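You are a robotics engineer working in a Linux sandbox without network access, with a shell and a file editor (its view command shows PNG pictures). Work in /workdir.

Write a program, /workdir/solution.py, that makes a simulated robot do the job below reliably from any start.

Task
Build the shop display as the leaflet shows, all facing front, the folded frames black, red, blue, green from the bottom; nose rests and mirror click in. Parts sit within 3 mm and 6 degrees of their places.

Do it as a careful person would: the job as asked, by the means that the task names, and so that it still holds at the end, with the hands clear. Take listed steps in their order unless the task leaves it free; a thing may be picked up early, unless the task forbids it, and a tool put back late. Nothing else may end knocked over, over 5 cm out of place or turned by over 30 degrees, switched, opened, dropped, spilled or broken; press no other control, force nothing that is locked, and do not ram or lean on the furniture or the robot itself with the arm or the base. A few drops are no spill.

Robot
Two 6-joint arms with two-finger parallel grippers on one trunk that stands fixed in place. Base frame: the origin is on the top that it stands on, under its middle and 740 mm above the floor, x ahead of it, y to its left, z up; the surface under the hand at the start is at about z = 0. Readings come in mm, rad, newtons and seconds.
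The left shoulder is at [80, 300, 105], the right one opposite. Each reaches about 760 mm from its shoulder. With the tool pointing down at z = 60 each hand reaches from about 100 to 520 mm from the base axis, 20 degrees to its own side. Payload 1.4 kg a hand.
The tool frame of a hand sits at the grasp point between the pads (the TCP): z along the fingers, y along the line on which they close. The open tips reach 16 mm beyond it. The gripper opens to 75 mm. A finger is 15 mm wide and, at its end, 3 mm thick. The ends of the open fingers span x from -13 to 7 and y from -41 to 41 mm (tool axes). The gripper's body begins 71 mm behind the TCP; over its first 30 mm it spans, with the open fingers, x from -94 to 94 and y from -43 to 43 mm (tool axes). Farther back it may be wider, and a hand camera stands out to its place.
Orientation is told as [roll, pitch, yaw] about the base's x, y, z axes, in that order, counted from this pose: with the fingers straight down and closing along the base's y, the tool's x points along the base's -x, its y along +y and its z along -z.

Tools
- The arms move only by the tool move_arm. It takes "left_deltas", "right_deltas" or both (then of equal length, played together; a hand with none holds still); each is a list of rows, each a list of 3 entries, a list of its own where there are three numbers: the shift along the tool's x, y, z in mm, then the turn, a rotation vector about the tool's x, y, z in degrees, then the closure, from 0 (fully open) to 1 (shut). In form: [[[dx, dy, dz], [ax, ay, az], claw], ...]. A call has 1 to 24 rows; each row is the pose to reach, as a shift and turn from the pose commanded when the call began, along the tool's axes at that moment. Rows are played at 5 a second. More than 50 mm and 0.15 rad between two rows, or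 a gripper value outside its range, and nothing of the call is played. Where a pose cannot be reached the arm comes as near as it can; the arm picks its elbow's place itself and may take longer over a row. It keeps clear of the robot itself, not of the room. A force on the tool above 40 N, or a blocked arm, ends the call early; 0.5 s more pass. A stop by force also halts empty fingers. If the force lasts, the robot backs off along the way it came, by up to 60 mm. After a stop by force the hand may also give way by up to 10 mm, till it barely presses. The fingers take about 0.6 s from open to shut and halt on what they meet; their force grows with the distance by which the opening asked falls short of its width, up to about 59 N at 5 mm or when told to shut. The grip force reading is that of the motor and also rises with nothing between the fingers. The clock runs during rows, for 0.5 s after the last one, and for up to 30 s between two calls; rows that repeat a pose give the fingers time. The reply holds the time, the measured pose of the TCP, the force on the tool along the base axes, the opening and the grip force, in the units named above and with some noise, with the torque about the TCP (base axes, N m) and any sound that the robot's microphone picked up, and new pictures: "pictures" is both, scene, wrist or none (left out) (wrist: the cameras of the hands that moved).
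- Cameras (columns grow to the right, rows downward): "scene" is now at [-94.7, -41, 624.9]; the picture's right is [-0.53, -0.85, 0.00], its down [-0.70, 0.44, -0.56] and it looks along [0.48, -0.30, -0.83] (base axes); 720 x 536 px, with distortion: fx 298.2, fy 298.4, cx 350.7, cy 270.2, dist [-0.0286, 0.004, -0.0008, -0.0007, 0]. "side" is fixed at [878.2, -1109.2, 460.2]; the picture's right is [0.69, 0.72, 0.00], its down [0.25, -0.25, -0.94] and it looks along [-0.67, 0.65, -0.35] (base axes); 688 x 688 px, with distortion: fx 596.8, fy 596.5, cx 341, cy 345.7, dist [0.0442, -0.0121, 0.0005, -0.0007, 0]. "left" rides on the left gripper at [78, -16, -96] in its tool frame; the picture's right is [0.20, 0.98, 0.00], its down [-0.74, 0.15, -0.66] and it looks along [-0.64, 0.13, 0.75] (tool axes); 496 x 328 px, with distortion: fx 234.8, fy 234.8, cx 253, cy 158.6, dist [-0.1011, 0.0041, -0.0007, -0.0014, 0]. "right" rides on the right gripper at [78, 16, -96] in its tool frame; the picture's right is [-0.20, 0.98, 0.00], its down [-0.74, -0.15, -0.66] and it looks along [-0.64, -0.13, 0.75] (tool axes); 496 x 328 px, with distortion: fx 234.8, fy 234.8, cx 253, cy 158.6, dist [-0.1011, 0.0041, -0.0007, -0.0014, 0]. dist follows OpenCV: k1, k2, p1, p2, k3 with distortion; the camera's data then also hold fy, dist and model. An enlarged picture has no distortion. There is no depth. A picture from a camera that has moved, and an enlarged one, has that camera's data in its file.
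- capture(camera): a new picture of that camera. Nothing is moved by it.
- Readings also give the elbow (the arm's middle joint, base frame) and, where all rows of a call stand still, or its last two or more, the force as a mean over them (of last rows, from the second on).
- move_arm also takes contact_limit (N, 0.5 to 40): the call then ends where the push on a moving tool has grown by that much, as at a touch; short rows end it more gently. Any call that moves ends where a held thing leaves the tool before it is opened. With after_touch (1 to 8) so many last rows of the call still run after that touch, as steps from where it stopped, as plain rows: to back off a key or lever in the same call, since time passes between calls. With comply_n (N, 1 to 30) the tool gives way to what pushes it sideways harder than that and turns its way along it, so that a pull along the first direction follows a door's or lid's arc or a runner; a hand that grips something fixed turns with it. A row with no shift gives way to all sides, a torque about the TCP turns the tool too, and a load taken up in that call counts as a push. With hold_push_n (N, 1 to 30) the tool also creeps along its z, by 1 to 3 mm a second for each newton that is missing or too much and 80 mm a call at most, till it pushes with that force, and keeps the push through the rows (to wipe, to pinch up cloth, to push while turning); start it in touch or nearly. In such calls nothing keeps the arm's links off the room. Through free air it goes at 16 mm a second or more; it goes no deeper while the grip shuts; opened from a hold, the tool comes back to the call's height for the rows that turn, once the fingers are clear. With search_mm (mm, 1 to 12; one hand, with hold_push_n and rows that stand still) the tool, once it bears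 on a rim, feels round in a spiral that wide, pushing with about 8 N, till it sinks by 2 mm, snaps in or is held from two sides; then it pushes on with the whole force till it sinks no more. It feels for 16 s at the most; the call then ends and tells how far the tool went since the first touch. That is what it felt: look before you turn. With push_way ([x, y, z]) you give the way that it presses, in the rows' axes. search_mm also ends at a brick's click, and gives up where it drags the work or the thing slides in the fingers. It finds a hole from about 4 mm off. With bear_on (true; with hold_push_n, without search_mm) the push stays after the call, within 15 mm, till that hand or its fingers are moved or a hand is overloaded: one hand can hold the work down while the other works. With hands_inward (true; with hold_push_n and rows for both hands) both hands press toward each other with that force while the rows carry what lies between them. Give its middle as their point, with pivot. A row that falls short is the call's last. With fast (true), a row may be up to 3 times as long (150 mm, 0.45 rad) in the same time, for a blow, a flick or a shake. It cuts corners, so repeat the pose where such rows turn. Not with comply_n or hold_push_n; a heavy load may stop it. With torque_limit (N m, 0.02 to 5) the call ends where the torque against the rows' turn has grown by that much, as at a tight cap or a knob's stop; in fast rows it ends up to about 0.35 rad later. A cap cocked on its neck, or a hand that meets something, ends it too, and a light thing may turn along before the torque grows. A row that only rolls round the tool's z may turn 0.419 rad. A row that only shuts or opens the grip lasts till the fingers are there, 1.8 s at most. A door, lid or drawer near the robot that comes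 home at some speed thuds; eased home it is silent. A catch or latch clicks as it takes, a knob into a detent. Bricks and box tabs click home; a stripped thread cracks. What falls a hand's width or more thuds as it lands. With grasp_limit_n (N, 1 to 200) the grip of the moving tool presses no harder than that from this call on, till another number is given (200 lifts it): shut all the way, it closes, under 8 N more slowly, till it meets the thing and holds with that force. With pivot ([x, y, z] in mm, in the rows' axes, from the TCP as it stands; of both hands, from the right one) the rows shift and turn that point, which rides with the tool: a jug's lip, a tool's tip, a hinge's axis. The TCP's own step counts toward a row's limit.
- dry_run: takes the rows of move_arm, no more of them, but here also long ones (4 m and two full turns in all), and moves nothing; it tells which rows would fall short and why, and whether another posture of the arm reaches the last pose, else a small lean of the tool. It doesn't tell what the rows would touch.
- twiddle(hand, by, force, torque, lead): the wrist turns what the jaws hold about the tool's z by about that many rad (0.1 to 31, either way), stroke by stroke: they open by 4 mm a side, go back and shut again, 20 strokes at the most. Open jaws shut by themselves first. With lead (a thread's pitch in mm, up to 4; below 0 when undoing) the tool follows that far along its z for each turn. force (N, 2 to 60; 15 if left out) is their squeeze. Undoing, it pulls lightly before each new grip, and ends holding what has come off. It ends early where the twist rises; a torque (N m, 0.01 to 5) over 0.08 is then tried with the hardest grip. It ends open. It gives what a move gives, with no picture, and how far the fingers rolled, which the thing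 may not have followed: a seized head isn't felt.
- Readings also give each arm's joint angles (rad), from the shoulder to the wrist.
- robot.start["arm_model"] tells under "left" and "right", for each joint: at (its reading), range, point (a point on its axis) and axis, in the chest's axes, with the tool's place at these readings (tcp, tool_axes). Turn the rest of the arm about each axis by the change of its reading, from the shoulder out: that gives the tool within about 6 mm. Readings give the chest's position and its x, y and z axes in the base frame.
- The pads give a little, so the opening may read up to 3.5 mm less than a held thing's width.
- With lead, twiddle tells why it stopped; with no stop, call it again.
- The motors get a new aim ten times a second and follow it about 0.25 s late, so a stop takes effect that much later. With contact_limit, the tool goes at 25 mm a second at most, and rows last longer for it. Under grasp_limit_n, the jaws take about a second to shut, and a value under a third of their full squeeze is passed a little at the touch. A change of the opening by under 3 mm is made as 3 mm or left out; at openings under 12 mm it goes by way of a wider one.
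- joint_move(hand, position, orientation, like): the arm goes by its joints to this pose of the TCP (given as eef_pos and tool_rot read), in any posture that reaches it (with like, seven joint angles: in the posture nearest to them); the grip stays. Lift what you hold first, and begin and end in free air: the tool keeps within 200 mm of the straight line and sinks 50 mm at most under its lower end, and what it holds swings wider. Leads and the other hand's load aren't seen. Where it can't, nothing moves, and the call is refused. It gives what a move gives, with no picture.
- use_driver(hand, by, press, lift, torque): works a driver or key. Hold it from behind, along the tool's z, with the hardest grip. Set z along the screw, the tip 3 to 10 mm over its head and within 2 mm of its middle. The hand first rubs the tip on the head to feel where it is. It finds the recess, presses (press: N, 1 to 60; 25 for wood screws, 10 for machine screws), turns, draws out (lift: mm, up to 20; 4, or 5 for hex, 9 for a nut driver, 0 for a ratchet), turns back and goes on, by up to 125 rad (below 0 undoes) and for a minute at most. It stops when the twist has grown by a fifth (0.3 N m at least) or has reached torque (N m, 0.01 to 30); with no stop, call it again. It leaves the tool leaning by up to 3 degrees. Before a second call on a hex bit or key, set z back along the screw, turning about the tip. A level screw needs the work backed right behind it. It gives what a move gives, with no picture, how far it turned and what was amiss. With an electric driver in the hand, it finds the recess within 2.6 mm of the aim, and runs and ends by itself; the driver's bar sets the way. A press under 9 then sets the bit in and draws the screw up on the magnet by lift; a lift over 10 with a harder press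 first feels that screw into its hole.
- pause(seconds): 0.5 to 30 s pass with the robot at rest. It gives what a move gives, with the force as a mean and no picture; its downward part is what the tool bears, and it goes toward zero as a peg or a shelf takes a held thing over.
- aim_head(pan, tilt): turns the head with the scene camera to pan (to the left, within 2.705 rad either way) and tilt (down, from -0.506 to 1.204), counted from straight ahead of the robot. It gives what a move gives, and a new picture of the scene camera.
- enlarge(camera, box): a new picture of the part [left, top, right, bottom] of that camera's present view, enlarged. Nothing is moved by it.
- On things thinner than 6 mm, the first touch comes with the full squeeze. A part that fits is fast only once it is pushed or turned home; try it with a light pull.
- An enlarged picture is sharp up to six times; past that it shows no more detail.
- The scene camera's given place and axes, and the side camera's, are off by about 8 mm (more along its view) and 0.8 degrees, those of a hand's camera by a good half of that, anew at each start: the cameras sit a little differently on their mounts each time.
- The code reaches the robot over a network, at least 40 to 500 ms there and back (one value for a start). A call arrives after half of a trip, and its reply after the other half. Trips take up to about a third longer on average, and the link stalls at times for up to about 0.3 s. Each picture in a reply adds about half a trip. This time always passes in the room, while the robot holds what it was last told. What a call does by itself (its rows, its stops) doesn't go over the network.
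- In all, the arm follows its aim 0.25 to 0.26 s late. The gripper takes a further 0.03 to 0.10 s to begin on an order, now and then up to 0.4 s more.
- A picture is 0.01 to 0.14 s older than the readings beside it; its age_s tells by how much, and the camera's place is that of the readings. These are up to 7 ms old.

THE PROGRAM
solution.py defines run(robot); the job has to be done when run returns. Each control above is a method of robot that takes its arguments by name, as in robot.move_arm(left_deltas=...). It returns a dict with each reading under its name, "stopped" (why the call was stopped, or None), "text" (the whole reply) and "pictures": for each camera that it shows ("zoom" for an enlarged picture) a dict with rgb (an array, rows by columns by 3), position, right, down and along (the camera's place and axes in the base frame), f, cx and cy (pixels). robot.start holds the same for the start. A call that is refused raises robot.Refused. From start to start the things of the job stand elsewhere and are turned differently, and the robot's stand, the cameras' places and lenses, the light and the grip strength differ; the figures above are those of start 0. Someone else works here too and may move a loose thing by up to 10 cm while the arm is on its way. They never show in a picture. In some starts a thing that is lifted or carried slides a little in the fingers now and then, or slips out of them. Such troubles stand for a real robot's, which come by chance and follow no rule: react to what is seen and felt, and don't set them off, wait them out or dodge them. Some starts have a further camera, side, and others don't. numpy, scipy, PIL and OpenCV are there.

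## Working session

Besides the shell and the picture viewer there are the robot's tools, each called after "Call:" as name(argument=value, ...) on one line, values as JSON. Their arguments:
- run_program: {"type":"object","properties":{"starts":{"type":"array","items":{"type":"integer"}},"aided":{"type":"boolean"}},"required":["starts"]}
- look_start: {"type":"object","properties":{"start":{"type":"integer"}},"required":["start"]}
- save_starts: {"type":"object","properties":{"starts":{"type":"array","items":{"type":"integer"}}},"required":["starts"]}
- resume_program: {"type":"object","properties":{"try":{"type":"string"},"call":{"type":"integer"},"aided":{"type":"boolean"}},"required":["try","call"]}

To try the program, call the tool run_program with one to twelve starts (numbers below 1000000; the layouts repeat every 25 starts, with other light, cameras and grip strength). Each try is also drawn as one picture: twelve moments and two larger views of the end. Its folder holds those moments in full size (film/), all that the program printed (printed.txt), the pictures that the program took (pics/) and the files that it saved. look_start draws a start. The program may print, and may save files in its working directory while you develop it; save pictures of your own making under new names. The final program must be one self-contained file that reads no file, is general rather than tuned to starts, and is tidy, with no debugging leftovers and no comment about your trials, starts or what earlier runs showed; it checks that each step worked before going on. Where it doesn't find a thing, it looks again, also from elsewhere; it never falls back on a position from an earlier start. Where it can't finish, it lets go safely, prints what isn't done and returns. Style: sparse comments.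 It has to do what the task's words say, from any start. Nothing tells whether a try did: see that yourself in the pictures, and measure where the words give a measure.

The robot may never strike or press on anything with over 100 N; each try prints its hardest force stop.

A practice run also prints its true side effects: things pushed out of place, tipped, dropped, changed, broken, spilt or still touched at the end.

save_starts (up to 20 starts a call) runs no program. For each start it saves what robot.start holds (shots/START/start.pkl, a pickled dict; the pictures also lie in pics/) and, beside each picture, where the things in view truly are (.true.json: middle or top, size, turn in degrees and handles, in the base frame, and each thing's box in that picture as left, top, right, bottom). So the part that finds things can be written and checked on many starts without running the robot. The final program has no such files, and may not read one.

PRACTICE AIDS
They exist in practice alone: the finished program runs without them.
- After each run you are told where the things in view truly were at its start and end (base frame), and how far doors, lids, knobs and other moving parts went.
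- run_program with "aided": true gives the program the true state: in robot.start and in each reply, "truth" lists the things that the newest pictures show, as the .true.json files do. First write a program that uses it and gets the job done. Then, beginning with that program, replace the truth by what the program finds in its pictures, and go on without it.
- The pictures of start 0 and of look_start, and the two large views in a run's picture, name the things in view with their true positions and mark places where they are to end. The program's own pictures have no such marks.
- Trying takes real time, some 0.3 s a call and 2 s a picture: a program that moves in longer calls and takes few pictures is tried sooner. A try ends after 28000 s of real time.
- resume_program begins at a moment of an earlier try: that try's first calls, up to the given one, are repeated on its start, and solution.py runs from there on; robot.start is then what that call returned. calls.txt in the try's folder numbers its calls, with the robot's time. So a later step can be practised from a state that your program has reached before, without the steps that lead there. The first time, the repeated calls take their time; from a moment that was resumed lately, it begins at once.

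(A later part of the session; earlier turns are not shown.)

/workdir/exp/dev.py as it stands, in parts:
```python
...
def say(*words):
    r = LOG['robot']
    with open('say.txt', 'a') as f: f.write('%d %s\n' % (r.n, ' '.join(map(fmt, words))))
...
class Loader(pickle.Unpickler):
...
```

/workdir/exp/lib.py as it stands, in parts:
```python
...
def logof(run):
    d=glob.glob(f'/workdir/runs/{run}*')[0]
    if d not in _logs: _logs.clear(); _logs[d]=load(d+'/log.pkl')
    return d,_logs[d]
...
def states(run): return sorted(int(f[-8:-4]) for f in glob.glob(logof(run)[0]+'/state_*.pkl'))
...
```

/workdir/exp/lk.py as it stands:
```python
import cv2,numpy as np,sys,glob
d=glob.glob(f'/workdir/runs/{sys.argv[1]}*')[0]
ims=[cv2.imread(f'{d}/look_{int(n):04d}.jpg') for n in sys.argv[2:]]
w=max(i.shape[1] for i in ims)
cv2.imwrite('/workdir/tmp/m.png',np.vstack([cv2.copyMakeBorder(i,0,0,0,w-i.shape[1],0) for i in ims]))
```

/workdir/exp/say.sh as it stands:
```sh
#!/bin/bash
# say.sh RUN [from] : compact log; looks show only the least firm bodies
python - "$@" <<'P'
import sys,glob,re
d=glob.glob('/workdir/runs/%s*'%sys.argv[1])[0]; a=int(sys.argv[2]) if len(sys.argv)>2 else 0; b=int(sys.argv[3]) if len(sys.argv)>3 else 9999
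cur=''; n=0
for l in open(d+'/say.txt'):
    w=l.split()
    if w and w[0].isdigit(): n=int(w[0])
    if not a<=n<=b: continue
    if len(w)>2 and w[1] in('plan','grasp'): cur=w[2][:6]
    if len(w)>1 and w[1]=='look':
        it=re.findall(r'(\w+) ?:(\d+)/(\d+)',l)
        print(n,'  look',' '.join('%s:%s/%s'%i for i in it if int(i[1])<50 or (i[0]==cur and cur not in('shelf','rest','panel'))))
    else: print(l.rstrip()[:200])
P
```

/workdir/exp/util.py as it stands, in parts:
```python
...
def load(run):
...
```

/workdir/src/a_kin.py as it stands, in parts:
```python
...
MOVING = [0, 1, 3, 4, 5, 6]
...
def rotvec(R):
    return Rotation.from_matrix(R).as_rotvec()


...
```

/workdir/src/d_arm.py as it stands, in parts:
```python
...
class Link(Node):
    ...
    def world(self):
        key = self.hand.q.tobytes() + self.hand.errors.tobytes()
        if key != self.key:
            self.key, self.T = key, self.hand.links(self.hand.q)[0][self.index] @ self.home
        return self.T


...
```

```bash
cd /workdir; ls runs/041_start175 | grep -v "look_\|state_\|ckpt_\|log.pkl"; python exp/sum.py 041 2>/dev/null | sed 's/{[0-9]* found [^}]*}//g' | cut -c1-260; exp/say.sh 041_start184 640 960 | grep -v "look *$" | cut -c1-150
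```

```text
calls.txt
end.pkl
film
film.png
pics
printed.txt
say.txt
solution.py
## 041_start175
 [0 expectstri] [0 calibrate] [18 panel0]hs [68 panel1]hs [100 shelf0]hs [138 shelf1]hs [181 shelf2]hs [220 shelf3]hs [256 rest0]hppppS [310 rest1]hpppS
[353 rest2]hppppS [402 rest3]hppS [442 expectblac] [442 plate0]        hs
[529 stage0] [529 stage1] Rhs [569 stage2] [569 stage3] Rhs [608 header0]hhhs [696 mirror0]hppppS [738 frame0]hs [802 frame1]hs [845 frame2]hs [893 frame3]hhs
[940 review]True 0.51 0.44True 0.73 0.35True 1.02 0.32True 0.85 0.47True 0.69 0.64
## 041_start176
 [0 expectstri] [0 calibrate] [18 panel0]hs [58 panel1]hs [101 shelf0]hs [136 shelf1]hs [178 shelf2]hs [217 shelf3]hs [257 rest0]hpppppS [315 rest1]hpppppS
[379 rest2]hpppppS [426 rest3]hpppS [467 expectblac] [467 plate0]        hs
[571 stage0] [571 stage1] Rhs [608 stage2] [608 stage3] Rhs [649 header0]hhs [734 mirror0]hpppS [780 frame0]hs [826 frame1]hs [866 frame2]hhs [917 frame3]hs
[964 review]True 0.45 0.43True 0.42 0.19True 0.73 0.50True 0.77 0.50True 0.60 0.17
## 041_start177
 [0 expectstri] [0 calibrate] [18 panel0]hs [60 panel1]hDDDDDDDs [127 shelf0]hs [167 shelf1]hs [201 shelf2]hs [237 shelf3]hs [278 rest0]hppppS [323 rest1]hppppS
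[370 rest2]hhppppS [433 rest3]hppS [480 expectblac] [480 plate0]        hs
[566 stage0] [566 stage1] Rhs [604 stage2] [604 stage3] [604 header0]hhs [692 mirror0]hpppppppS [742 frame0]hs [792 frame1]hs [833 frame2]hs [876 frame3]hhs
[931 review]True 0.38 0.39True 0.37 0.42True 0.64 0.53True 0.84 0.84True 1.05 0.32
## 041_start178
 [0 expectstri] [0 calibrate] [18 panel0]hs [60 panel1]hs [100 shelf0]hs [140 shelf1]hs [177 shelf2]hs [213 shelf3]hs [250 rest0]hpppS [295 rest1]hpppS
[340 rest2]hppS [380 rest3]hpppps {438 tamp} pppp [458 expectblac] [458 plate0]        hs
[548 stage0] [548 stage1] [548 stage2] [548 stage3] Rhs [584 header0]hhhs [668 mirror0]hppppS [714 frame0]hs [770 frame1]hs [817 frame2]hs [867 frame3]hhs
[921 review]True 0.19 0.51True 0.47 0.26True 0.80 0.40True 0.75 0.76True 0.69 0.93
## 041_start179
 [0 expectstri] [0 calibrate] [18 panel0]hs [61 panel1]hDDDDDDs [119 shelf0]hs [166 shelf1]hs [216 shelf2]hs [266 shelf3]hs [304 rest0]hpppS [346 rest1]hppS
[394 rest2]hppS [440 rest3]hppS [484 expectblac] [484 plate0]        hs
[577 stage0] [577 stage1] Rhs [617 stage2] [617 stage3] Rhs [660 header0]hhhs [753 mirror0]hpppppS [807 frame0]hs [855 frame1]hs [898 frame2]hs [939 frame3]hs
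[987 review]True 0.61 0.45True 0.28 0.14True 0.92 0.36True 0.54 0.66True 0.74 0.36
## 041_start180
 [0 expectstri] [0 calibrate] [18 panel0]hs [55 panel1]hDDDDDs [114 shelf0]hs [154 shelf1]hs [194 shelf2]hs [229 shelf3]hs [267 rest0]hpppS [312 rest1]hpppppS
[360 rest2]hppppS [405 rest3]hppS [446 expectblac] [446 plate0]        hs
[539 stage0] [539 stage1] Rhs [580 stage2] [580 stage3] Rhs [623 header0]hhhs [714 mirror0]hppppS [761 frame0]hs [806 frame1]hs [852 frame2]hs [895 frame3]hs
[945 review]True 1.14 0.40True 0.40 0.29True 0.54 0.43True 1.15 0.52True 1.05 0.99
## 041_start181
 [0 expectstri] [0 calibrate] [18 panel0]hs [61 panel1]hhs [109 shelf0]hs [146 shelf1]hs [187 shelf2]hs [221 shelf3]hs [256 rest0]hppppS [301 rest1]hpppppS
[348 rest2]hppppps {401 tamp} pppp [421 rest3]hppS [466 expectblac] [466 plate0]        hs
[553 stage0] [553 stage1] Rhs [594 stage2] [594 stage3] [594 header0] held[1.7 2.1 -16.9 | 1.2 -1.8 0.2]hhhs [690 mirror0]hppppS [731 frame0]hs [776 frame1]hs
[821 frame2]hs [865 frame3]hs [912 review]True 0.30 0.39True 0.37 0.29True 1.00 0.45True 1.31 0.64True 1.56 0.40
## 041_start182
 [0 expectstri] [0 calibrate] [18 panel0]hs [56 panel1]hs [97 shelf0]hs [143 shelf1]hs [182 shelf2] Rhshs [260 shelf3]hs [297 rest0]hpppS [349 rest1]hppS
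[393 rest2]?hpppps {450 tamp} pppp [471 rest3]hhppS [533 expectblac] [533 plate0]        hs
[621 stage0] [621 stage1] Rh? !668 the red is not where it should be!    [691 stage2] [691 stage3] Rhs [740 header0]hhs
[823 mirror0]hppS [861 frame0]hs [910 frame1]hs [950 frame2]hs [997 frame3]hs [1039 review]True 0.94 0.49True 0.43 0.27True 0.49 0.42True 0.75 0.52True 0.63 0.49
## 041_start183
 [0 expectstri] [0 calibrate] [18 panel0]hhs [72 panel1]hDDDDDs [133 shelf0]hs [173 shelf1]hs [209 shelf2]hs [247 shelf3]hs [286 rest0]hppS [334 rest1]hppppS
[381 rest2]hppS [434 rest3]hpppps {487 tamp} pppp [508 expectblac] [508 plate0]        hs
[605 stage0] [605 stage1] R held[1.1 -0.9 3.9 | 0.1 -1.0 -0.7]hs [653 stage2] [653 stage3] [653 header0]hhhs [771 mirror0]hppppS [814 frame0]hs [867 frame1]hs
[907 frame2]hs [950 frame3]hs [1002 review]True 0.72 0.39True 0.56 0.11True 0.76 0.28True 0.91 0.70True 0.61 0.78
## 041_start184
 [0 expectstri] [0 calibrate]   [28 panel0]hs [77 panel1]hhDDDDDDs [153 shelf0]hs [190 shelf1]hs [231 shelf2]hs
[270 shelf3]hs [309 rest0]hppppS [361 rest1]hpppppS [404 rest2]hpppppS [454 rest3]hpppS [505 expectblac] [505 plate0]        hs
[596 stage0] [596 stage1] Rhs [638 stage2] [638 stage3] Rhs [674 header0]hhhhs !906 the header does not sit well! hhs [981 mirror0]hppS [1025 frame0]hs
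[1076 frame1]hs [1126 frame2]hs [1170 frame3]hs [1225 review]True 0.22 0.40True 0.88 0.27True 0.69 0.30True 1.18 0.47True 1.35 0.43
## 041_start185
 [0 expectstri] [0 calibrate] [18 panel0]hhs [70 panel1]hhhDDDDDs [161 shelf0]hs [214 shelf1]hs [253 shelf2]hs [287 shelf3]hs [326 rest0]hhppS [390 rest1]hppS
[432 rest2]hpppS [483 rest3]hppS [528 expectblac] [528 plate0]        hs
[623 stage0] [623 stage1] Rhs [663 stage2] [663 stage3] [663 header0]hhhhhhs [808 mirror0]hpppS [854 frame0]hs [909 frame1]hs [956 frame2]hs [999 frame3]hhs
[1052 review]True 1.08 0.35True 0.67 0.32True 0.78 0.38True 0.97 0.72True 0.82 0.80
## 041_start186
 [0 expectstri] [0 calibrate] [18 panel0]hs [60 panel1]hDDDDs [120 shelf0]hs [167 shelf1]hs [205 shelf2]hs [245 shelf3]? !253 the shelf is not where it should be!   hs
[302 rest0]hpppS [357 rest1]hppS [399 rest2]hppS [452 rest3]hppppps {507 tamp} pppp [528 expectblac] [528 plate0]        hs
[623 stage0] [623 stage1] [623 stage2] [623 stage3] [623 header0]hhs [710 mirror0]hppS [766 frame0]hs [819 frame1]hhs [877 frame2]hhs [935 frame3]hs [986 review]True 1.32 1.94True 0.72 0.34True 0.70 0.70True 0.87 0.40True 1.25 0.67
651 grasp green [-0.0 0.2 -0.6 | -0.1 -0.1 0.1]
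652 closed 14.60
657   look green:88/122
657 held [0.2 -1.1 -1.4 | -0.2 -0.4 -1.3]
664   look green:79/101
665 hover 0 [0. 0.] [0.3 -0.9 -0.7 | 0.1 0.1 0.2] [1.58 1.36 0.58]
667 dipped [-0.19 -2.16 -0.88] [-1.1 -1.3  1.8]
674   look green:74/117
674 seated green [-0.9 0.2 -0.5 | 0.0 0.0 -0.2] 1.00
674 == 18 install header 0
679   look green:96/46
683   look green:93/52
685 grasp header [-1.0 0.3 -0.2 | 0.1 -0.2 -0.1]
686 closed 3.10
690   look header:66/372 header:99/108
690 held [0.3 -0.8 -0.6 | -0.1 -0.1 -0.2]
699   look header:95/273
703   look header:93/258
707 grasp header [-1.0 0.4 0.0 | -0.1 -0.3 0.8]
708 closed 3.10
720   look header:91/120
733   look header:92/125
745   look header:91/126
757   look header:81/73 shelf:36/71 rest:16/10 shelf:0/30 panel:8/47
766 hover 0 [0. 0.] [0.0 7.5 -0.4 | -0.5 0.2 -2.6] [0.81 0.66 1.03]
769 dipped [ 7.89 -1.61  0.24] [0.6 4.4 0.1]
783   look rest:37/16 header:19/102 panel:27/46
786   look header:68/98 rest:22/18 panel:26/42
795   look header:12/52
798   look header:90/101
810   look header:51/54 panel:44/54 shelf:7/51
819 hover 0 [0. 0.] [-1.9 -5.6 0.8 | -0.1 -0.3 2.2] [1.05 0.85 1.66]
822 dipped [-6.83 -1.69  0.01] [-1.2  3.6  0.5]
837   look rest:16/10 header:21/59 shelf:28/67 panel:34/52
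840   look header:87/97 rest:8/10
852   look header:88/110 shelf:28/113 panel:13/43
864   look panel:47/60 header:26/91
867   look header:90/95
876 hover 0 [0. 0.] [-1.9 0.8 0.6 | -1.3 -0.2 1.8] [1.37 0.93 2.06]
877 dipped [ 2.74 -1.64 -1.27] [-1.3  1.8 -0.6]
885   look header:26/100
888   look header:94/108
895   look header:96/145
898 hover 0 [0. 0.] [1.7 1.6 0.9 | 0.3 0.5 -1.7] [0.53 0.4  0.85]
900 dipped [0.46 0.3  0.24] [-1.   3.2  0. ]
906   look header:98/153 panel:43/90
906 seated header [0.3 -1.1 -1.0 | -0.8 2.1 -0.5] 1.00
906 trouble the header does not sit well
908 plan header 7.00 [ 171.77 -358.99  157.56]
913   look header:93/171
919   look header:91/161
921 grasp header [-0.6 -0.0 -0.8 | -0.2 -0.7 0.5]
922 closed 3.10
926   look header:89/77
926 held [0.4 1.1 -1.3 | 1.1 -0.3 0.0]
931   look header:90/93
935   look panel:42/59 header:20/69
938   look header:92/65 panel:45/58
950   look header:95/118
956   look header:93/77
958 hover 0 [0. 0.] [0.1 -0.1 -0.2 | 0.1 -0.1 0.0] [0.64 0.42 1.03]
```

```bash
cd /workdir/exp; sed -n '/^708 closed/,/^906/p' ../runs/041_start184/say.txt | cut -c1-200; python lk.py 041_start184 733 745 757 783
```

```text
708 closed 3.10
720   look 1.4s header:91/120 shelf:99/134 shelf:88/19 shelf:97/59 rack:96/30 panel:83/60 panel:95/42 rest:83/10
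733   look 1.4s header:92/125 shelf:100/132 shelf:100/24 shelf:96/70 rack:100/34 panel:84/67 panel:100/52
745   look 1.4s header:91/126 shelf:100/133 shelf:100/27 shelf:96/70 rack:100/33 panel:84/72 panel:100/50 rest:83/10
757   look 3.4s header:81/73 shelf:56/82 shelf:36/71 rack:94/37 panel:67/59 shelf:50/11 rest:16/10 shelf:0/30 panel:8/47
766 hover 0 [0. 0.] [0.0 7.5 -0.4 | -0.5 0.2 -2.6] [0.81 0.66 1.03]
769 dipped [ 7.89 -1.61  0.24] [0.6 4.4 0.1]
783   look 2.8s rest:37/16 shelf:67/55 shelf:73/52 rack:93/31 panel:91/31 header:19/102 panel:27/46
786   look 2.5s header:68/98 shelf:67/80 shelf:76/50 rack:93/31 panel:91/31 rest:22/18 panel:26/42
795   look 2.0s shelf:97/63 shelf:90/35 rack:93/32 panel:89/55 panel:81/25 header:12/52
798   look 1.3s header:90/101 shelf:98/106 shelf:100/34 rack:96/31 panel:88/60 panel:100/24
810   look 1.9s header:51/54 shelf:65/44 rack:93/30 panel:44/54 panel:79/36 shelf:7/51
819 hover 0 [0. 0.] [-1.9 -5.6 0.8 | -0.1 -0.3 2.2] [1.05 0.85 1.66]
822 dipped [-6.83 -1.69  0.01] [-1.2  3.6  0.5]
837   look 1.8s shelf:76/13 shelf:80/63 rack:94/37 panel:77/45 rest:16/10 header:21/59 shelf:28/67 panel:34/52
840   look 3.0s header:87/97 shelf:61/34 shelf:78/14 shelf:86/67 rack:94/37 panel:52/46 panel:92/47 rest:8/10
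852   look 2.7s header:88/110 shelf:28/113 shelf:76/46 rack:97/36 panel:62/44 panel:13/43
864   look 1.8s shelf:74/23 shelf:100/49 rack:94/37 panel:47/60 panel:94/46 header:26/91
867   look 1.5s header:90/95 shelf:74/21 shelf:100/49 rack:94/37 panel:58/56 panel:86/49
876 hover 0 [0. 0.] [-1.9 0.8 0.6 | -1.3 -0.2 1.8] [1.37 0.93 2.06]
877 dipped [ 2.74 -1.64 -1.27] [-1.3  1.8 -0.6]
885   look 2.3s rest:88/14 rest:83/11 shelf:85/38 shelf:100/23 shelf:100/67 rack:94/39 panel:89/74 panel:98/67 header:26/100
888   look 1.6s rest:92/14 header:94/108 shelf:85/36 shelf:100/24 shelf:98/69 rack:95/40 panel:86/77 panel:100/70
895   look 1.4s rest:100/18 header:96/145 shelf:98/84 shelf:91/18 shelf:100/29 shelf:100/73 rack:95/40 panel:98/107 panel:98/77
898 hover 0 [0. 0.] [1.7 1.6 0.9 | 0.3 0.5 -1.7] [0.53 0.4  0.85]
900 dipped [0.46 0.3  0.24] [-1.   3.2  0. ]
906   look 1.3s rest:58/18 rest:99/22 plinth:87/16 header:98/153 shelf:66/98 shelf:85/51 shelf:100/54 shelf:93/89 rack:95/40 panel:43/90 panel:98/83
```

View /workdir/tmp/m.png

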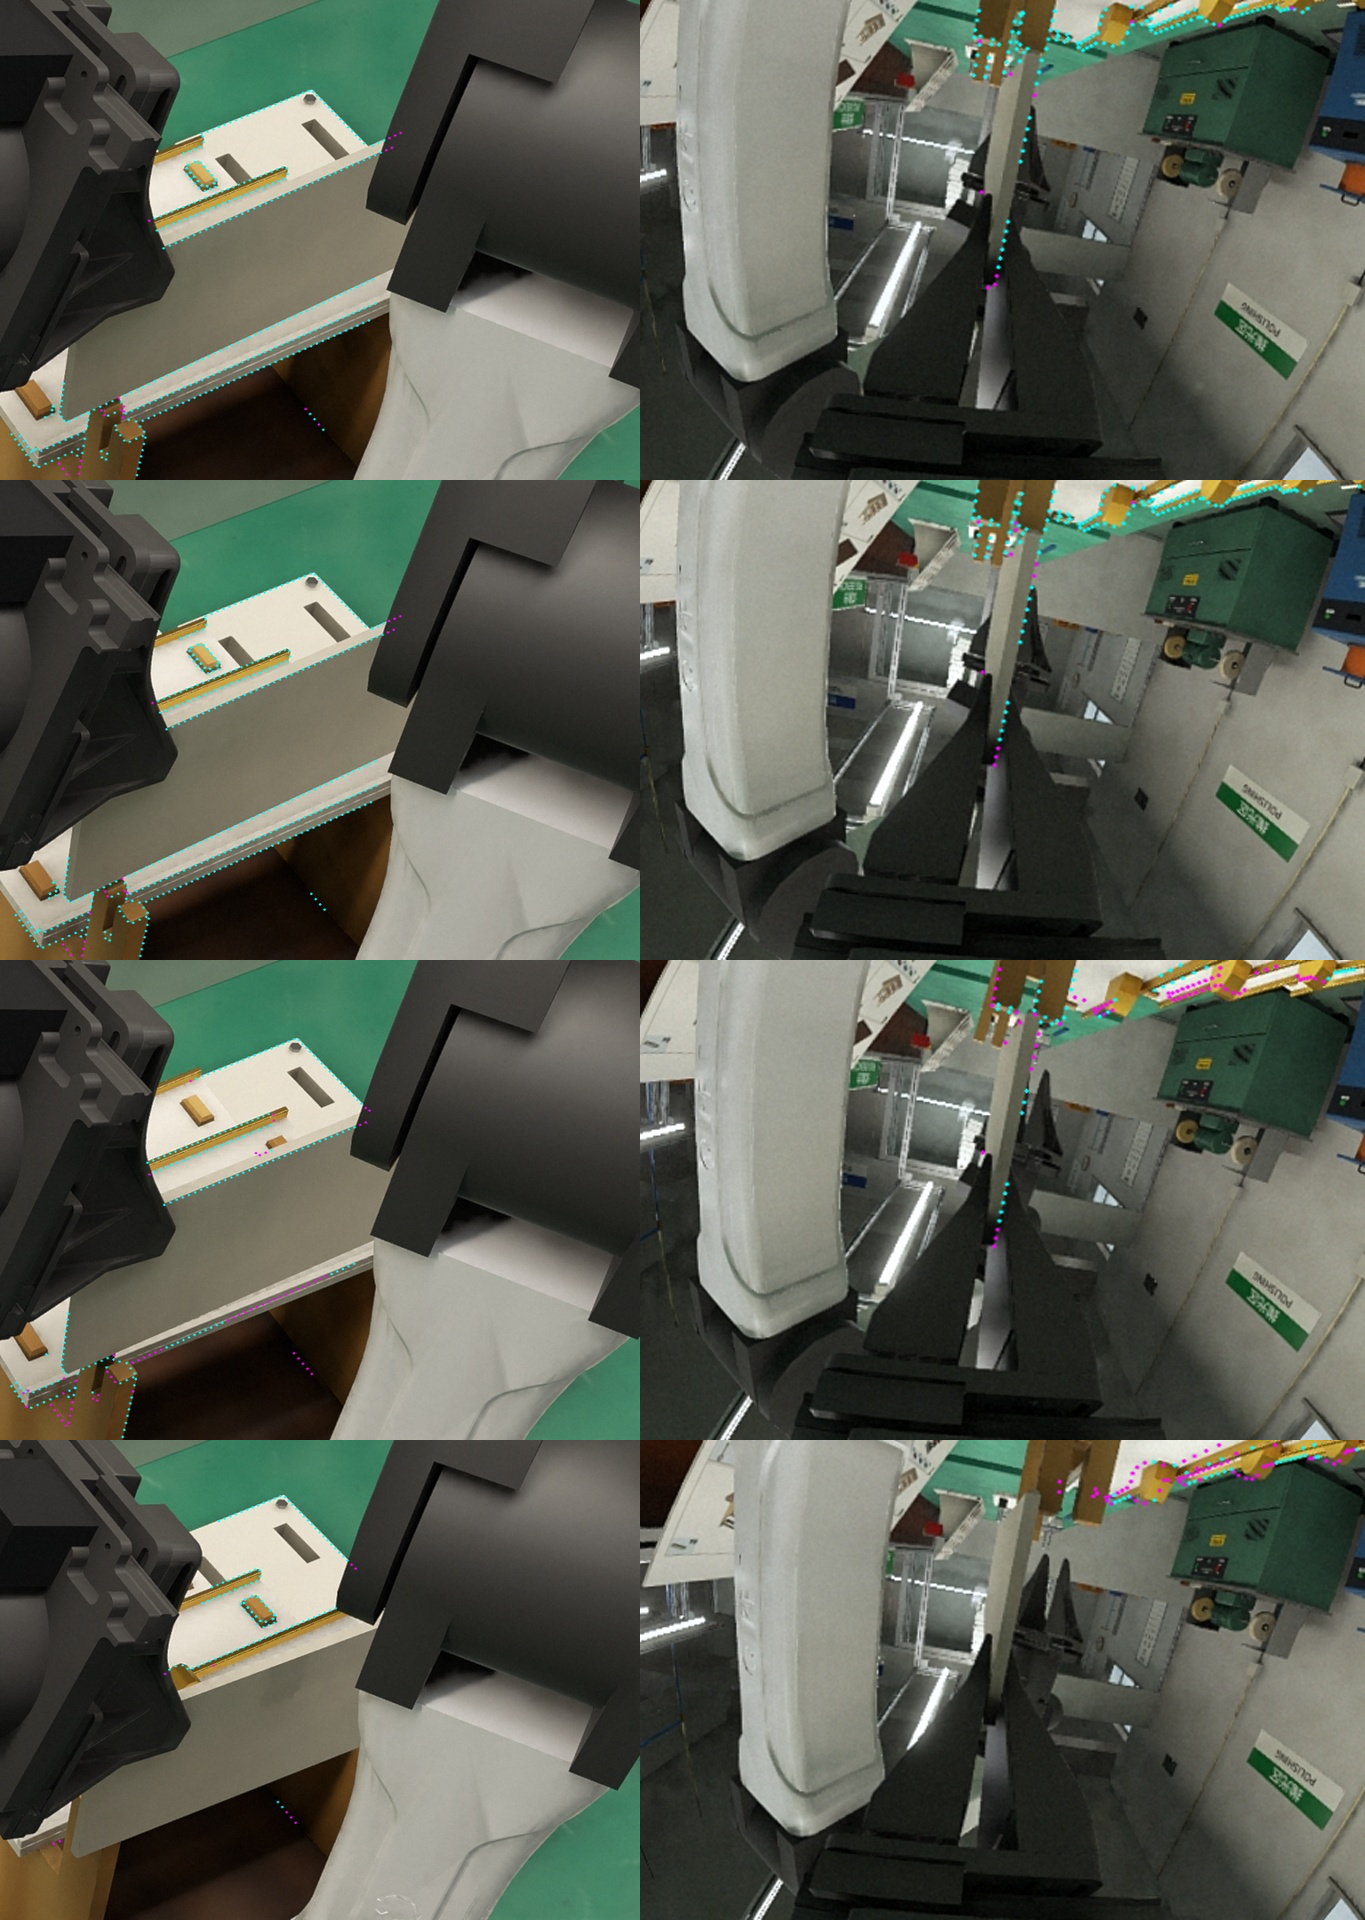

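```bash
cd /workdir/exp; cat tr.py; cat > t184.py <<'E'
from lib import *
import sys
run=sys.argv[1]; a,b=int(sys.argv[2]),int(sys.argv[3])
d,L=logof(run)
ns=[n for n in states(run) if a-30<=n<=b]
rig=Loader(open(f'{d}/state_{ns[0]:04d}.pkl','rb')).load()[0]
last=None
for e in L:
    if not a<=e['n']<=b: continue
    if e['name']=='aims':
        print('      by',e['kw']['by'],'aim-q',((e['kw']['aims'][-1]-e['kw']['q'])*1000).round(0),'sag',(e['kw']['sag']*1000).round(0)); continue
    if e['n'] in ns:
        rig=Loader(open(f"{d}/state_{e['n']:04d}.pkl",'rb')).load()[0]
        pl=[t for t in rig.things if t.name=='plinth'][0]
        print(e['n'],'LOOK plinth',pl.world()[:3,3],np.degrees(rotvec(pl.world()[:3,:3])))
    r=e['r']
    if 'left_eef_pos' in r and e['name']!='pause':
        print(e['n'],e['name'],np.array(r['left_eef_pos']),np.degrees(r['left_tool_rot']).round(1),'F',np.array(r['left_wrist_force']),'q',np.array(r['left_joint angles'])[MOVING].round(3).tolist(),r.get('stopped') or '',r.get('heard') or '')
E
python t184.py 041_start184 714 800 | cut -c1-200
```

```text
"""tr.py RUN a b name: calls with stops, sounds and changes in the true place of the named things"""
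from util import *
import sys
L=load(glob.glob(f'/workdir/runs/{sys.argv[1]}*/log.pkl')[0])
a,b=int(sys.argv[2]),int(sys.argv[3]); names=sys.argv[4].split(','); side=sys.argv[5] if len(sys.argv)>5 else 'right'
seen=set(); by={e['n']:e['kw']['by'] for e in L if e['name']=='aims'}
for e in L:
    if e['name']=='aims': continue
    r=e['r']; t=r.get('truth') or []; t=t['things'] if isinstance(t,dict) else t
    now={(x['name'].split()[-2 if 'frame' in x['name'] else -1],tuple(int(v) for v in x.get('centre',x.get('top'))),int(x.get('yaw',0))-90) for x in t if any(n in x['name'] for n in names)}
    new=now-seen; seen|=now
    if a<=e['n']<=b and (new or r.get('stopped') or r.get('heard') or (len(sys.argv)>6 and side+'_eef_pos' in r)):
        print(e['n'],by.get(e['n'],e['name'])[:6],'t%.1f'%r.get('clock',0),*(([int(v) for v in r[side+'_eef_pos']],r[side+'_opening']) if side+'_eef_pos' in r else ()),*new,(r.get('stopped') or '')[:60],r.get('heard') or '')
714 move_arm [296.3  24.3 144.2] [-10.9 -65.2 -62.8] F [-0.7 -0.3 -0.4] q [0.62, -0.29, 2.374, 0.016, 0.956, -0.237]  
      by follow aim-q [-1. -5. -4.  3. -0.  3.] sag [ 2. -3.  1. -4. -1.  3.]
715 joint_move [296.4  24.3 144.2] [-11.  -65.1 -62.7] F [-0.9 -0.2 -0.1] q [0.62, -0.288, 2.372, 0.017, 0.956, -0.237]  
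716 move_arm [ 179.  -270.6  246. ] [ -8.5 -64.1 -78.8] F [ 0.2  2.9 -0.9] q [1.309, 0.478, 1.129, 0.421, 1.361, -0.03]  
      by follow aim-q [  2.   2. -17.  -2. -27.   2.] sag [-1.  3. -7.  3. -2.  1.]
717 move_arm [ 180.8 -271.5  245.2] [ -8.5 -64.  -78.5] F [ 0.9 -1.   2.3] q [1.306, 0.485, 1.122, 0.424, 1.365, -0.028]  
      by settle aim-q [ 1. -4.  0. -0. -5. -1.] sag [-1.  3. -7.  3. -2.  1.]
720 LOOK plinth [ 298.95 -343.82   19.45] [-0.01  0.05 -0.5 ]
721 move_arm [ 179.2 -271.   245.3] [-12.5 -67.3 -74.7] F [ 2.  -4.   1.7] q [1.304, 0.435, 1.246, 0.286, 1.354, 0.0]  
      by slide aim-q [  3. -27.  20. -23. -37.  13.] sag [ 0. -1. -3.  1. -4. -0.]
722 move_arm [ 179.3 -271.   244.5] [-13.2 -67.1 -74. ] F [ 1.2  1.6 -1.3] q [1.302, 0.436, 1.246, 0.286, 1.351, 0.005]  
      by trim aim-q [  2.  -3.  -3.  11. -38.  12.] sag [ 0. -1. -3.  1. -4. -0.]
723 move_arm [ 179.2 -271.   244.6] [-13.3 -67.1 -73.8] F [ 0.7 -0.8 -0.1] q [1.302, 0.436, 1.246, 0.286, 1.351, 0.005]  
      by trim aim-q [  1.  -2.  -3.   8. -46.  16.] sag [ 1. -2. -3.  1. -4. -0.]
724 move_arm [ 179.1 -271.   244.7] [-13.2 -67.2 -74. ] F [ 0.7 -0.2 -0.1] q [1.302, 0.436, 1.246, 0.286, 1.349, 0.003]  
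      by trim aim-q [  1.  -2.  -3.   7. -48.  19.] sag [ 1. -2. -3.  1. -4. -0.]
725 move_arm [ 179.3 -270.8  244.7] [-14.3 -67.1 -73. ] F [ 0.5 -0.9  0. ] q [1.3, 0.436, 1.246, 0.286, 1.346, 0.01]  
      by trim aim-q [  3.  -2.  -3.   5. -49.  15.] sag [ 1. -2. -3.  1. -4. -0.]
726 move_arm [ 179.2 -270.8  244.7] [-14.9 -67.  -72.4] F [ 0.7 -0.3 -0.3] q [1.299, 0.436, 1.246, 0.286, 1.344, 0.014]  
      by trim aim-q [  3.  -2.  -3.   2. -55.  15.] sag [ 2. -2. -3.  1. -4. -0.]
727 move_arm [ 179.2 -270.8  245.8] [-14.9 -67.2 -72.6] F [ 0.   2.1 -0.7] q [1.299, 0.435, 1.248, 0.284, 1.34, 0.012]  
      by trim aim-q [  3.  20.  -4.   2. -56.   2.] sag [ 3. -2. -3.  1. -4. -0.]
728 move_arm [ 179.3 -270.8  246.4] [-15.5 -67.2 -72. ] F [ 0.5  0.1 -1. ] q [1.299, 0.433, 1.246, 0.284, 1.339, 0.016]  
      by trim aim-q [  4.  -2.  -3.  -1. -61.  17.] sag [ 3. -2. -4.  1. -4.  1.]
729 move_arm [ 179.8 -270.6  246.4] [-16.1 -67.2 -71.5] F [ 0.7 -0.3 -0.6] q [1.295, 0.435, 1.246, 0.283, 1.332, 0.019]  
      by trim aim-q [  7.  -2.  -3.  -1. -59.  16.] sag [ 4. -2. -3.  1. -4.  1.]
730 move_arm [ 179.7 -270.5  246.5] [-17.1 -67.1 -70.5] F [ 1.9 -0.8 -0.7] q [1.293, 0.435, 1.248, 0.283, 1.332, 0.026]  
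      by trim aim-q [  6.  -2.  -4.  -3. -69.  15.] sag [ 5. -2. -3.  1. -4.  1.]
733 LOOK plinth [ 298.99 -343.77   19.45] [-0.    0.05 -0.52]
734 move_arm [ 180.2 -270.5  245.6] [-17.7 -67.  -70.4] F [1.  1.8 0. ] q [1.29, 0.435, 1.248, 0.283, 1.319, 0.024]  
      by trim aim-q [  9.  22.  -4.  -7. -73.   3.] sag [ 6. -2. -4.  1. -4.  1.]
735 move_arm [ 180.2 -270.6  246.4] [-18.8 -66.9 -69.2] F [ 1.   1.  -2.2] q [1.29, 0.435, 1.246, 0.283, 1.318, 0.033]  
      by trim aim-q [  9.  -2.  -2. -12. -84.  19.] sag [ 8. -2. -4.  1. -4.  2.]
736 move_arm [ 178.7 -271.4  246.2] [-13.7 -67.4 -73.9] F [ 1.8  0.7 -0.1] q [1.3, 0.435, 1.248, 0.283, 1.342, 0.003]  
      by trim aim-q [ 20.  -1.  -4.  -8. -28.  -6.] sag [ 8. -2. -3.  1. -4.  2.]
737 move_arm [ 178.9 -271.2  246.2] [-14.5 -67.4 -73.3] F [ 1.1  0.2 -1.4] q [1.299, 0.435, 1.246, 0.283, 1.335, 0.007]  
      by trim aim-q [ 11.  -2.  -2. -11. -85.  22.] sag [ 8. -1. -3.  1. -6.  2.]
738 move_arm [ 178.9 -271.2  246.2] [-15.6 -67.3 -72.3] F [ 0.3  2.  -0.8] q [1.297, 0.435, 1.246, 0.283, 1.332, 0.014]  
      by trim aim-q [ 11.  -2.  -3. -12. -90.  23.] sag [10. -1. -3.  1. -6.  2.]
739 move_arm [ 179.  -271.1  246.3] [-16.4 -67.2 -71.5] F [ 2.1 -0.4  0.1] q [1.295, 0.435, 1.248, 0.281, 1.328, 0.019]  
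      by trim aim-q [ 12.  -1.  -4. -12. -94.  22.] sag [11. -2. -3.  1. -6.  2.]
740 move_arm [ 178.8 -271.1  246.4] [-17.2 -67.1 -70.6] F [1.4 0.1 0.4] q [1.295, 0.435, 1.248, 0.281, 1.328, 0.026]  
      by trim aim-q [  12.   -1.   -4.  -16. -101.   19.] sag [12. -1. -4.  1. -6.  2.]
741 move_arm [ 179.3 -271.4  245.5] [-17.4 -67.1 -70.7] F [ 0.9  3.2 -0.3] q [1.293, 0.438, 1.248, 0.279, 1.321, 0.024]  
      by trim aim-q [ 14.  21.  -4. -15. -98.   4.] sag [12. -1. -4.  1. -6.  2.]
742 move_arm [ 180.  -271.1  246.2] [-18.2 -67.1 -70. ] F [ 1.   1.7 -1.2] q [1.29, 0.436, 1.246, 0.279, 1.316, 0.028]  
      by trim aim-q [  16.   -1.   -3.  -18. -102.   24.] sag [13. -1. -4.  1. -6.  3.]
745 LOOK plinth [ 298.63 -343.83   19.45] [-0.    0.05 -0.6 ]
746 move_arm [ 179.9 -271.1  246.4] [-19.9 -66.9 -68.4] F [ 1.7  1.5 -0.2] q [1.288, 0.436, 1.246, 0.279, 1.311, 0.038]  
      by trim aim-q [  17.   -1.   -3.  -20. -113.   18.] sag [15. -1. -3.  1. -6.  3.]
747 move_arm [ 177.4 -272.4  245.2] [-13.2 -67.4 -74.4] F [ 2.4  2.1 -0.2] q [1.306, 0.436, 1.246, 0.279, 1.347, 0.003]  
      by trim aim-q [ 24.  20.  -4.  -0. -43.  -3.] sag [16. -1. -3.  1. -6.  3.]
748 move_arm [ 177.2 -272.5  245.1] [-12.8 -67.5 -75.2] F [ 1.6  3.5 -0.7] q [1.304, 0.438, 1.246, 0.279, 1.34, -0.003]  
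      by trim aim-q [  18.   17.   -3.    1. -116.   -1.] sag [16. -1. -3.  0. -9.  3.]
749 move_arm [ 177.5 -272.1  245.2] [-13.6 -67.5 -74.6] F [2.1 0.5 1. ] q [1.302, 0.436, 1.248, 0.279, 1.333, 0.0]  
      by trim aim-q [  20.   18.   -5.    1. -117.   24.] sag [17. -1. -3.  0. -9.  3.]
750 move_arm [ 177.4 -272.2  245.7] [-14.3 -67.5 -73.9] F [ 3.4  0.1 -0.4] q [1.3, 0.436, 1.248, 0.278, 1.332, 0.005]  
      by trim aim-q [  19.   -1.   -4.  -19. -125.   26.] sag [19. -1. -4.  1. -9.  3.]
751 move_arm [ 177.5 -272.2  245.7] [-15.  -67.5 -73.2] F [2.2 0.8 0.5] q [1.3, 0.436, 1.248, 0.276, 1.33, 0.009]  
      by trim aim-q [  20.   -1.   -4.  -17. -128.   25.] sag [19. -1. -4.  1. -9.  3.]
752 move_arm [ 177.7 -272.2  244.8] [-15.8 -67.3 -72.6] F [ 0.5  3.8 -1.5] q [1.297, 0.438, 1.248, 0.278, 1.323, 0.012]  
      by trim aim-q [  22.   16.   -4.   -1. -127.   24.] sag [20. -1. -4.  1. -9.  3.]
753 move_arm [ 177.7 -272.3  245.6] [-16.4 -67.4 -72.1] F [ 2.2  0.6 -1.1] q [1.295, 0.438, 1.248, 0.276, 1.319, 0.016]  
      by trim aim-q [  21.   -1.   -4.  -19. -132.   26.] sag [20. -1. -4. -0. -9.  3.]
754 move_arm [ 173.6 -272.2  245.4] [-19.5 -67.1 -70.6] F [ 1.3  2.3 -0.8] q [1.293, 0.44, 1.248, 0.278, 1.285, 0.024]  
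      by trim aim-q [  23.   15.   -3.   -2. -105.   22.] sag [20. -1. -4. -0. -9.  3.]
757 LOOK plinth [ 298.41 -343.92   19.45] [-0.    0.05 -0.63]
758 move_arm [ 179.4 -272.2  245.2] [-19.6 -67.  -68.2] F [ 1.9  0.3 -1. ] q [1.292, 0.44, 1.246, 0.276, 1.323, 0.04]  
      by trim aim-q [ 21.  -1.  -2. -25. -34.  16.] sag [20. -1. -3. -1. -9.  3.]
759 move_arm [ 173.8 -272.5  246.1] [-20.7 -67.1 -69.4] F [1.3 0.3 0.1] q [1.292, 0.44, 1.246, 0.274, 1.283, 0.033]  
      by trim aim-q [  21.   -1.   -3.  -24. -109.   -3.] sag [20. -1. -3. -1. -9.  3.]
760 move_arm [ 179.6 -272.3  245.7] [-19.7 -67.  -68.2] F [ 2.1  0.  -0.4] q [1.292, 0.44, 1.246, 0.274, 1.321, 0.04]  
      by trim aim-q [ 20.  -1.  -3. -26. -38.  15.] sag [20. -1. -3. -1. -9.  3.]
761 move_arm [ 174.3 -272.5  246.4] [-20.3 -67.2 -69.8] F [ 2.   0.5 -0.2] q [1.292, 0.44, 1.246, 0.272, 1.285, 0.03]  
      by trim aim-q [  20.   -1.   -3.  -25. -110.    2.] sag [20. -1. -3. -1. -9.  3.]
762 move_arm [ 179.2 -272.6  245.9] [-19.6 -67.1 -68.5] F [ 1.7 -0.5 -1. ] q [1.292, 0.44, 1.246, 0.274, 1.316, 0.038]  
      by trim aim-q [ 20.  -1.  -2. -27. -41.  14.] sag [20. -1. -3. -1. -9.  3.]
763 move_arm [ 174.5 -272.8  246.4] [-20.9 -67.2 -69.3] F [ 1.8 -0.4 -1.6] q [1.29, 0.44, 1.246, 0.272, 1.279, 0.031]  
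      by trim aim-q [  22.   -2.   -3.  -25. -107.    2.] sag [ 20.  -1.  -2.  -1. -11.   3.]
764 move_arm [ 179.7 -272.5  246.1] [-19.8 -67.2 -68.5] F [ 2.   0.5 -0.4] q [1.288, 0.44, 1.246, 0.272, 1.311, 0.037]  
      by trim aim-q [ 21.  -1.  -3. -26. -38.  18.] sag [ 20.  -2.  -3.  -1. -11.   3.]
765 move_arm [ 174.3 -272.4  246.5] [-21.9 -67.  -68.3] F [ 1.8 -0.9  0. ] q [1.288, 0.44, 1.246, 0.272, 1.278, 0.038]  
      by trim aim-q [  20.   -1.   -3.   -2. -107.   18.] sag [ 20.  -1.  -3.  -1. -11.   3.]
766 move_arm [ 179.4 -272.4  246.1] [-20.2 -67.1 -68.2] F [ 1.8  0.3 -0.2] q [1.288, 0.44, 1.246, 0.271, 1.309, 0.04]  
      by trim aim-q [ 20.  -1.  -3. -27. -41.  18.] sag [ 20.  -1.  -3.  -1. -11.   3.]
767 move_arm [ 179.4 -273.3  244. ] [-18.7 -67.  -68.9] F [1.  2.2 0.6] q [1.295, 0.443, 1.246, 0.272, 1.33, 0.037]  
      by dip aim-q [ 13.  23.  -3.  -2. -33.   6.] sag [ 20.  -1.  -3.  -1. -11.   3.]
768 move_arm [ 178.2 -273.9  243.9] [-18.  -67.1 -69.2] F [0.8 3.7 0.4] q [1.3, 0.443, 1.246, 0.271, 1.342, 0.037]  
      by dip aim-q [ 15.  28.  -3.  -1. -23.   3.] sag [ 20.  -1.  -3.  -1. -11.   3.]
769 move_arm [ 177.6 -275.5  243.5] [-17.5 -67.3 -69.5] F [0.6 4.4 0.1] q [1.306, 0.445, 1.246, 0.267, 1.351, 0.037]  
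      by dip aim-q [ 16.  31.  -2.   3. -20.   3.] sag [ 20.  -1.  -3.  -1. -11.   3.]
770 move_arm [ 177.4 -275.5  245.6] [-17.3 -67.5 -69.3] F [ 1.7  0.2 -2.2] q [1.307, 0.443, 1.244, 0.267, 1.358, 0.038]  
      by dip aim-q [ 18. -27.  -1.  -2. -18.   2.] sag [ 20.  -1.  -3.  -1. -11.   3.]
771 move_arm [ 176.4 -275.6  245.9] [-16.9 -67.6 -69.5] F [ 1.8 -2.2 -0.6] q [1.311, 0.442, 1.244, 0.267, 1.367, 0.038]  
      by dip aim-q [ 16. -30.  -3.  -2. -20.   3.] sag [ 20.  -1.  -3.  -1. -11.   3.]
772 move_arm [ 171.6 -276.1  245.9] [-12.7 -68.2 -76.5] F [ 2.   1.2 -0.3] q [1.312, 0.443, 1.246, 0.265, 1.326, -0.009]  
      by trim aim-q [  20.   -2.   -4.  -10. -108.    1.] sag [ 20.  -1.  -3.  -1. -11.   3.]
773 move_arm [ 174.6 -274.7  243.9] [-11.1 -67.8 -76.7] F [ 1.3 -0.5  2.6] q [1.312, 0.44, 1.25, 0.271, 1.353, -0.01]  
      by trim aim-q [ 18.   6.  25.  -7. -40.   4.] sag [ 20.  -2.  -4.  -1. -11.   3.]
774 move_arm [ 175.  -274.1  245.4] [-11.2 -68.  -76.7] F [ 3.4 -1.6  2. ] q [1.312, 0.436, 1.253, 0.267, 1.351, -0.01]  
      by trim aim-q [  20.    7.   20.   -0. -127.    4.] sag [ 19.  -2.  -4.  -4. -11.   4.]
775 move_arm [ 143.6 -274.   252. ] [-17.8 -68.5 -77.8] F [0.  0.6 1.4] q [1.332, 0.426, 1.257, 0.267, 1.236, -0.01]  
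      by trim aim-q [ -1.  15.  21.  -2. -19.   4.] sag [ 20.  -2.  -4.  -2. -11.   4.]
776 move_arm [ 158.6 -272.5  246.9] [-14.7 -67.9 -77.2] F [-0.7 -2.8 -0.3] q [1.321, 0.426, 1.264, 0.271, 1.292, -0.01]  
      by trim aim-q [-4. -2. 19. -5. 11.  4.] sag [ 17.  -2.  -4.  -2. -11.   4.]
777 move_arm [ 159.  -273.5  247.1] [-10.9 -68.2 -79.7] F [0.7 0.1 0.1] q [1.332, 0.424, 1.265, 0.269, 1.326, -0.023]  
      by trim aim-q [  7.  -0.  -5. -25.   8. -10.] sag [ 17.  -2.  -4.  -4. -11.   4.]
778 move_arm [ 166.6 -273.   248.2] [-13.6 -68.3 -76.1] F [ 0.3 -1.   1.3] q [1.318, 0.426, 1.264, 0.26, 1.323, -0.003]  
      by trim aim-q [ -4.  -2.  -4. -24.  -8.  12.] sag [ 15.  -1.  -4.  -4. -11.   4.]
779 move_arm [ 160.  -271.1  237.3] [-12.6 -67.  -78.2] F [ 0.2 -3.3  1.5] q [1.326, 0.424, 1.29, 0.262, 1.316, -0.016]  
      by trim aim-q [  6.  -0.  -3.  -5.  15. -11.] sag [ 15.  -2.  -4.  -4. -10.   4.]
780 move_arm [ 163.9 -271.5  241.4] [-13.1 -67.5 -77.5] F [ 0.2 -1.5  0.2] q [1.318, 0.424, 1.279, 0.262, 1.311, -0.014]  
      by trim aim-q [-8. -2.  1. -5. 15.  2.] sag [ 12.  -1.  -4.  -5. -10.   4.]
783 LOOK plinth [ 298.44 -344.09   19.45] [-0.    0.05 -0.51]
786 LOOK plinth [ 298.46 -343.85   19.45] [-0.    0.05 -0.51]
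787 move_arm [ 165.9 -271.7  251.9] [-11.2 -69.2 -77.8] F [-0.5  3.9 -1.2] q [1.325, 0.41, 1.281, 0.244, 1.344, -0.012]  
      by trim aim-q [  6.  11.  -5. -26.   8.   1.] sag [ 12.  -1.  -4.  -5. -10.   3.]
788 move_arm [ 165.5 -272.2  251.7] [ -7.1 -69.4 -81.6] F [-0.4  2.7 -0.7] q [1.332, 0.408, 1.281, 0.246, 1.36, -0.033]  
      by trim aim-q [ 3. 11. -4. -6.  7. -9.] sag [ 10.  -1.  -4.  -5. -10.   2.]
789 move_arm [ 173.2 -271.   252.1] [ -8.3 -69.4 -79.6] F [-0.2 -0.1  0. ] q [1.316, 0.41, 1.281, 0.244, 1.356, -0.026]  
      by trim aim-q [ -4.  -2.  -4. -26.  -6.  12.] sag [  8.  -1.  -4.  -6. -10.   2.]
790 move_arm [ 153.4 -271.7  253.9] [-15.5 -69.4 -78.2] F [-0.8  1.6 -1.6] q [1.321, 0.408, 1.281, 0.244, 1.26, -0.016]  
      by trim aim-q [  2.  -1.  -4.  -6. -15.  11.] sag [ 8. -2. -4. -6. -7.  2.]
791 move_arm [ 169.5 -271.6  252.6] [ -8.1 -69.4 -80.2] F [ 1.2 -0.2 -0.5] q [1.323, 0.408, 1.281, 0.244, 1.358, -0.028]  
      by trim aim-q [  4.  -1.  -4. -22.   9. -12.] sag [ 5. -1. -4. -6. -7.  2.]
792 move_arm [ 170.  -271.6  252.4] [ -7.2 -69.4 -80.9] F [-0.5  0.6 -1.5] q [1.325, 0.408, 1.281, 0.244, 1.365, -0.031]  
      by trim aim-q [  3.  -1.  -4. -23.   6. -11.] sag [ 4. -1. -4. -6. -7.  2.]
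795 LOOK plinth [ 298.42 -343.78   19.45] [-0.    0.05 -0.52]
798 LOOK plinth [ 298.57 -343.84   19.45] [-0.    0.05 -0.61]
799 move_arm [ 169.3 -271.8  247. ] [ -5.6 -69.2 -82.8] F [ 0.4 -0.3  0.8] q [1.326, 0.408, 1.297, 0.234, 1.361, -0.044]  
      by trim aim-q [  3.  -2.  14. -27.  -4. -11.] sag [ 4. -1. -4. -6. -7.  2.]
800 move_arm [ 164.  -271.9  247. ] [ -6.3 -69.2 -83.5] F [-1.2  0.9 -1.6] q [1.33, 0.408, 1.297, 0.236, 1.34, -0.047]  
      by trim aim-q [ -0.  -1.  -4.  -8.  32. -14.] sag [ 3. -2. -4. -6. -5.  2.]
```

```bash
cd /workdir/exp; cat > wind.py <<'E'
from util import *
import sys,re
FR=np.array([8,20,17,14,11,11])*1e-3
out=[]
for d in sorted(sum((glob.glob(f'/workdir/runs/{r}*') for r in sys.argv[1:]),[])):
    cache=d+'/aims.pkl'
    try: A=pickle.load(open(cache,'rb'))
    except Exception:
        L=load(d+'/log.pkl'); A=[dict(e['kw'],n=e['n']) for e in L if e['name']=='aims']; pickle.dump(A,open(cache,'wb'))
    marks=[]
    for l in open(d+'/say.txt'):
        w=l.split()
        if len(w)>2 and w[1] in('hover','grasp'): marks.append((int(w[0]),w[1],cur))
        if len(w)>2 and w[1]=='==': cur=''.join(w[4:6]) if w[3]=='install' else w[3]
    last=0
    for n,what,cur in marks:
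        T=[a for a in A if last<a['n']<=n and a['by']=='trim']; last=n
        if T:
            ex=np.max([(a['drag']-FR).max(0) for a in T],0)*1000
            out.append((d[-12:],n,what,cur,len(T),ex))
pickle.dump(out,open('/workdir/tmp/wind.pkl','wb'))
import collections
G=collections.defaultdict(list)
for o in out: G[o[2],re.sub(r'\d','',o[3])].append(o)
for k,v in sorted(G.items()):
    e=np.array([o[5].max() for o in v]); print(k,len(v),'trims mean %.1f'%np.mean([o[4] for o in v]),'excess pct50/90/97/max',np.percentile(e,[50,90,97,100]).round(0),'>20:',(e>20).sum())
for o in out:
    if o[5].max()>20: print(*o[:5],o[5].round(0))
E
time python wind.py 039 040 041
```

```text
('grasp', 'frame') 140 trims mean 3.8 excess pct50/90/97/max [ 2.  6.  8. 13.] >20: 0
('grasp', 'header') 71 trims mean 2.4 excess pct50/90/97/max [ 1.  6.  8. 10.] >20: 0
('grasp', 'mirror') 33 trims mean 2.6 excess pct50/90/97/max [ 2.  6.  8. 11.] >20: 0
('grasp', 'panel') 70 trims mean 2.8 excess pct50/90/97/max [1. 3. 4. 6.] >20: 0
('grasp', 'plate') 35 trims mean 4.3 excess pct50/90/97/max [3. 7. 7. 7.] >20: 0
('grasp', 'rest') 135 trims mean 3.9 excess pct50/90/97/max [ 3.  7. 12. 16.] >20: 0
('grasp', 'shelf') 143 trims mean 3.0 excess pct50/90/97/max [ 2.  4.  7. 17.] >20: 0
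('grasp', 'stage') 47 trims mean 5.1 excess pct50/90/97/max [ 3.  7. 10. 12.] >20: 0
('hover', 'frame') 139 trims mean 3.5 excess pct50/90/97/max [1. 4. 5. 9.] >20: 0
('hover', 'header') 102 trims mean 8.5 excess pct50/90/97/max [ 4. 12. 36. 96.] >20: 7
('hover', 'mirror') 39 trims mean 7.3 excess pct50/90/97/max [ 3.  8. 12. 15.] >20: 0
('hover', 'panel') 72 trims mean 4.1 excess pct50/90/97/max [1. 4. 5. 6.] >20: 0
('hover', 'plate') 33 trims mean 5.0 excess pct50/90/97/max [ 2.  7. 16. 28.] >20: 1
('hover', 'rest') 143 trims mean 4.1 excess pct50/90/97/max [2. 4. 6. 9.] >20: 0
('hover', 'shelf') 126 trims mean 3.5 excess pct50/90/97/max [2. 4. 5. 8.] >20: 0
('hover', 'stage') 9 trims mean 1.3 excess pct50/90/97/max [0. 1. 2. 3.] >20: 0
039_start161 636 hover header0 22 [ 0.  2.  0.  0. 36.  5.]
039_start161 651 hover header0 10 [ 0.  2.  0.  0. 28.  3.]
039_start161 662 hover header0 3 [ 0.  2.  0.  0. 24.  2.]
040_start165 637 hover plate0 27 [ 0. 24. 28.  1. 10.  2.]
041_start184 766 hover header0 36 [ 1.  2.  0.  0. 96. 11.]
041_start184 819 hover header0 33 [ 9.  1.  6.  0. 90.  8.]
041_start184 876 hover header0 36 [ 6.  1.  1.  0. 86. 10.]
041_start184 898 hover header0 11 [ 6.  1.  0.  0. 27.  5.]
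real	0m8.704s
user	0m3.771s
sys	0m2.833s
```

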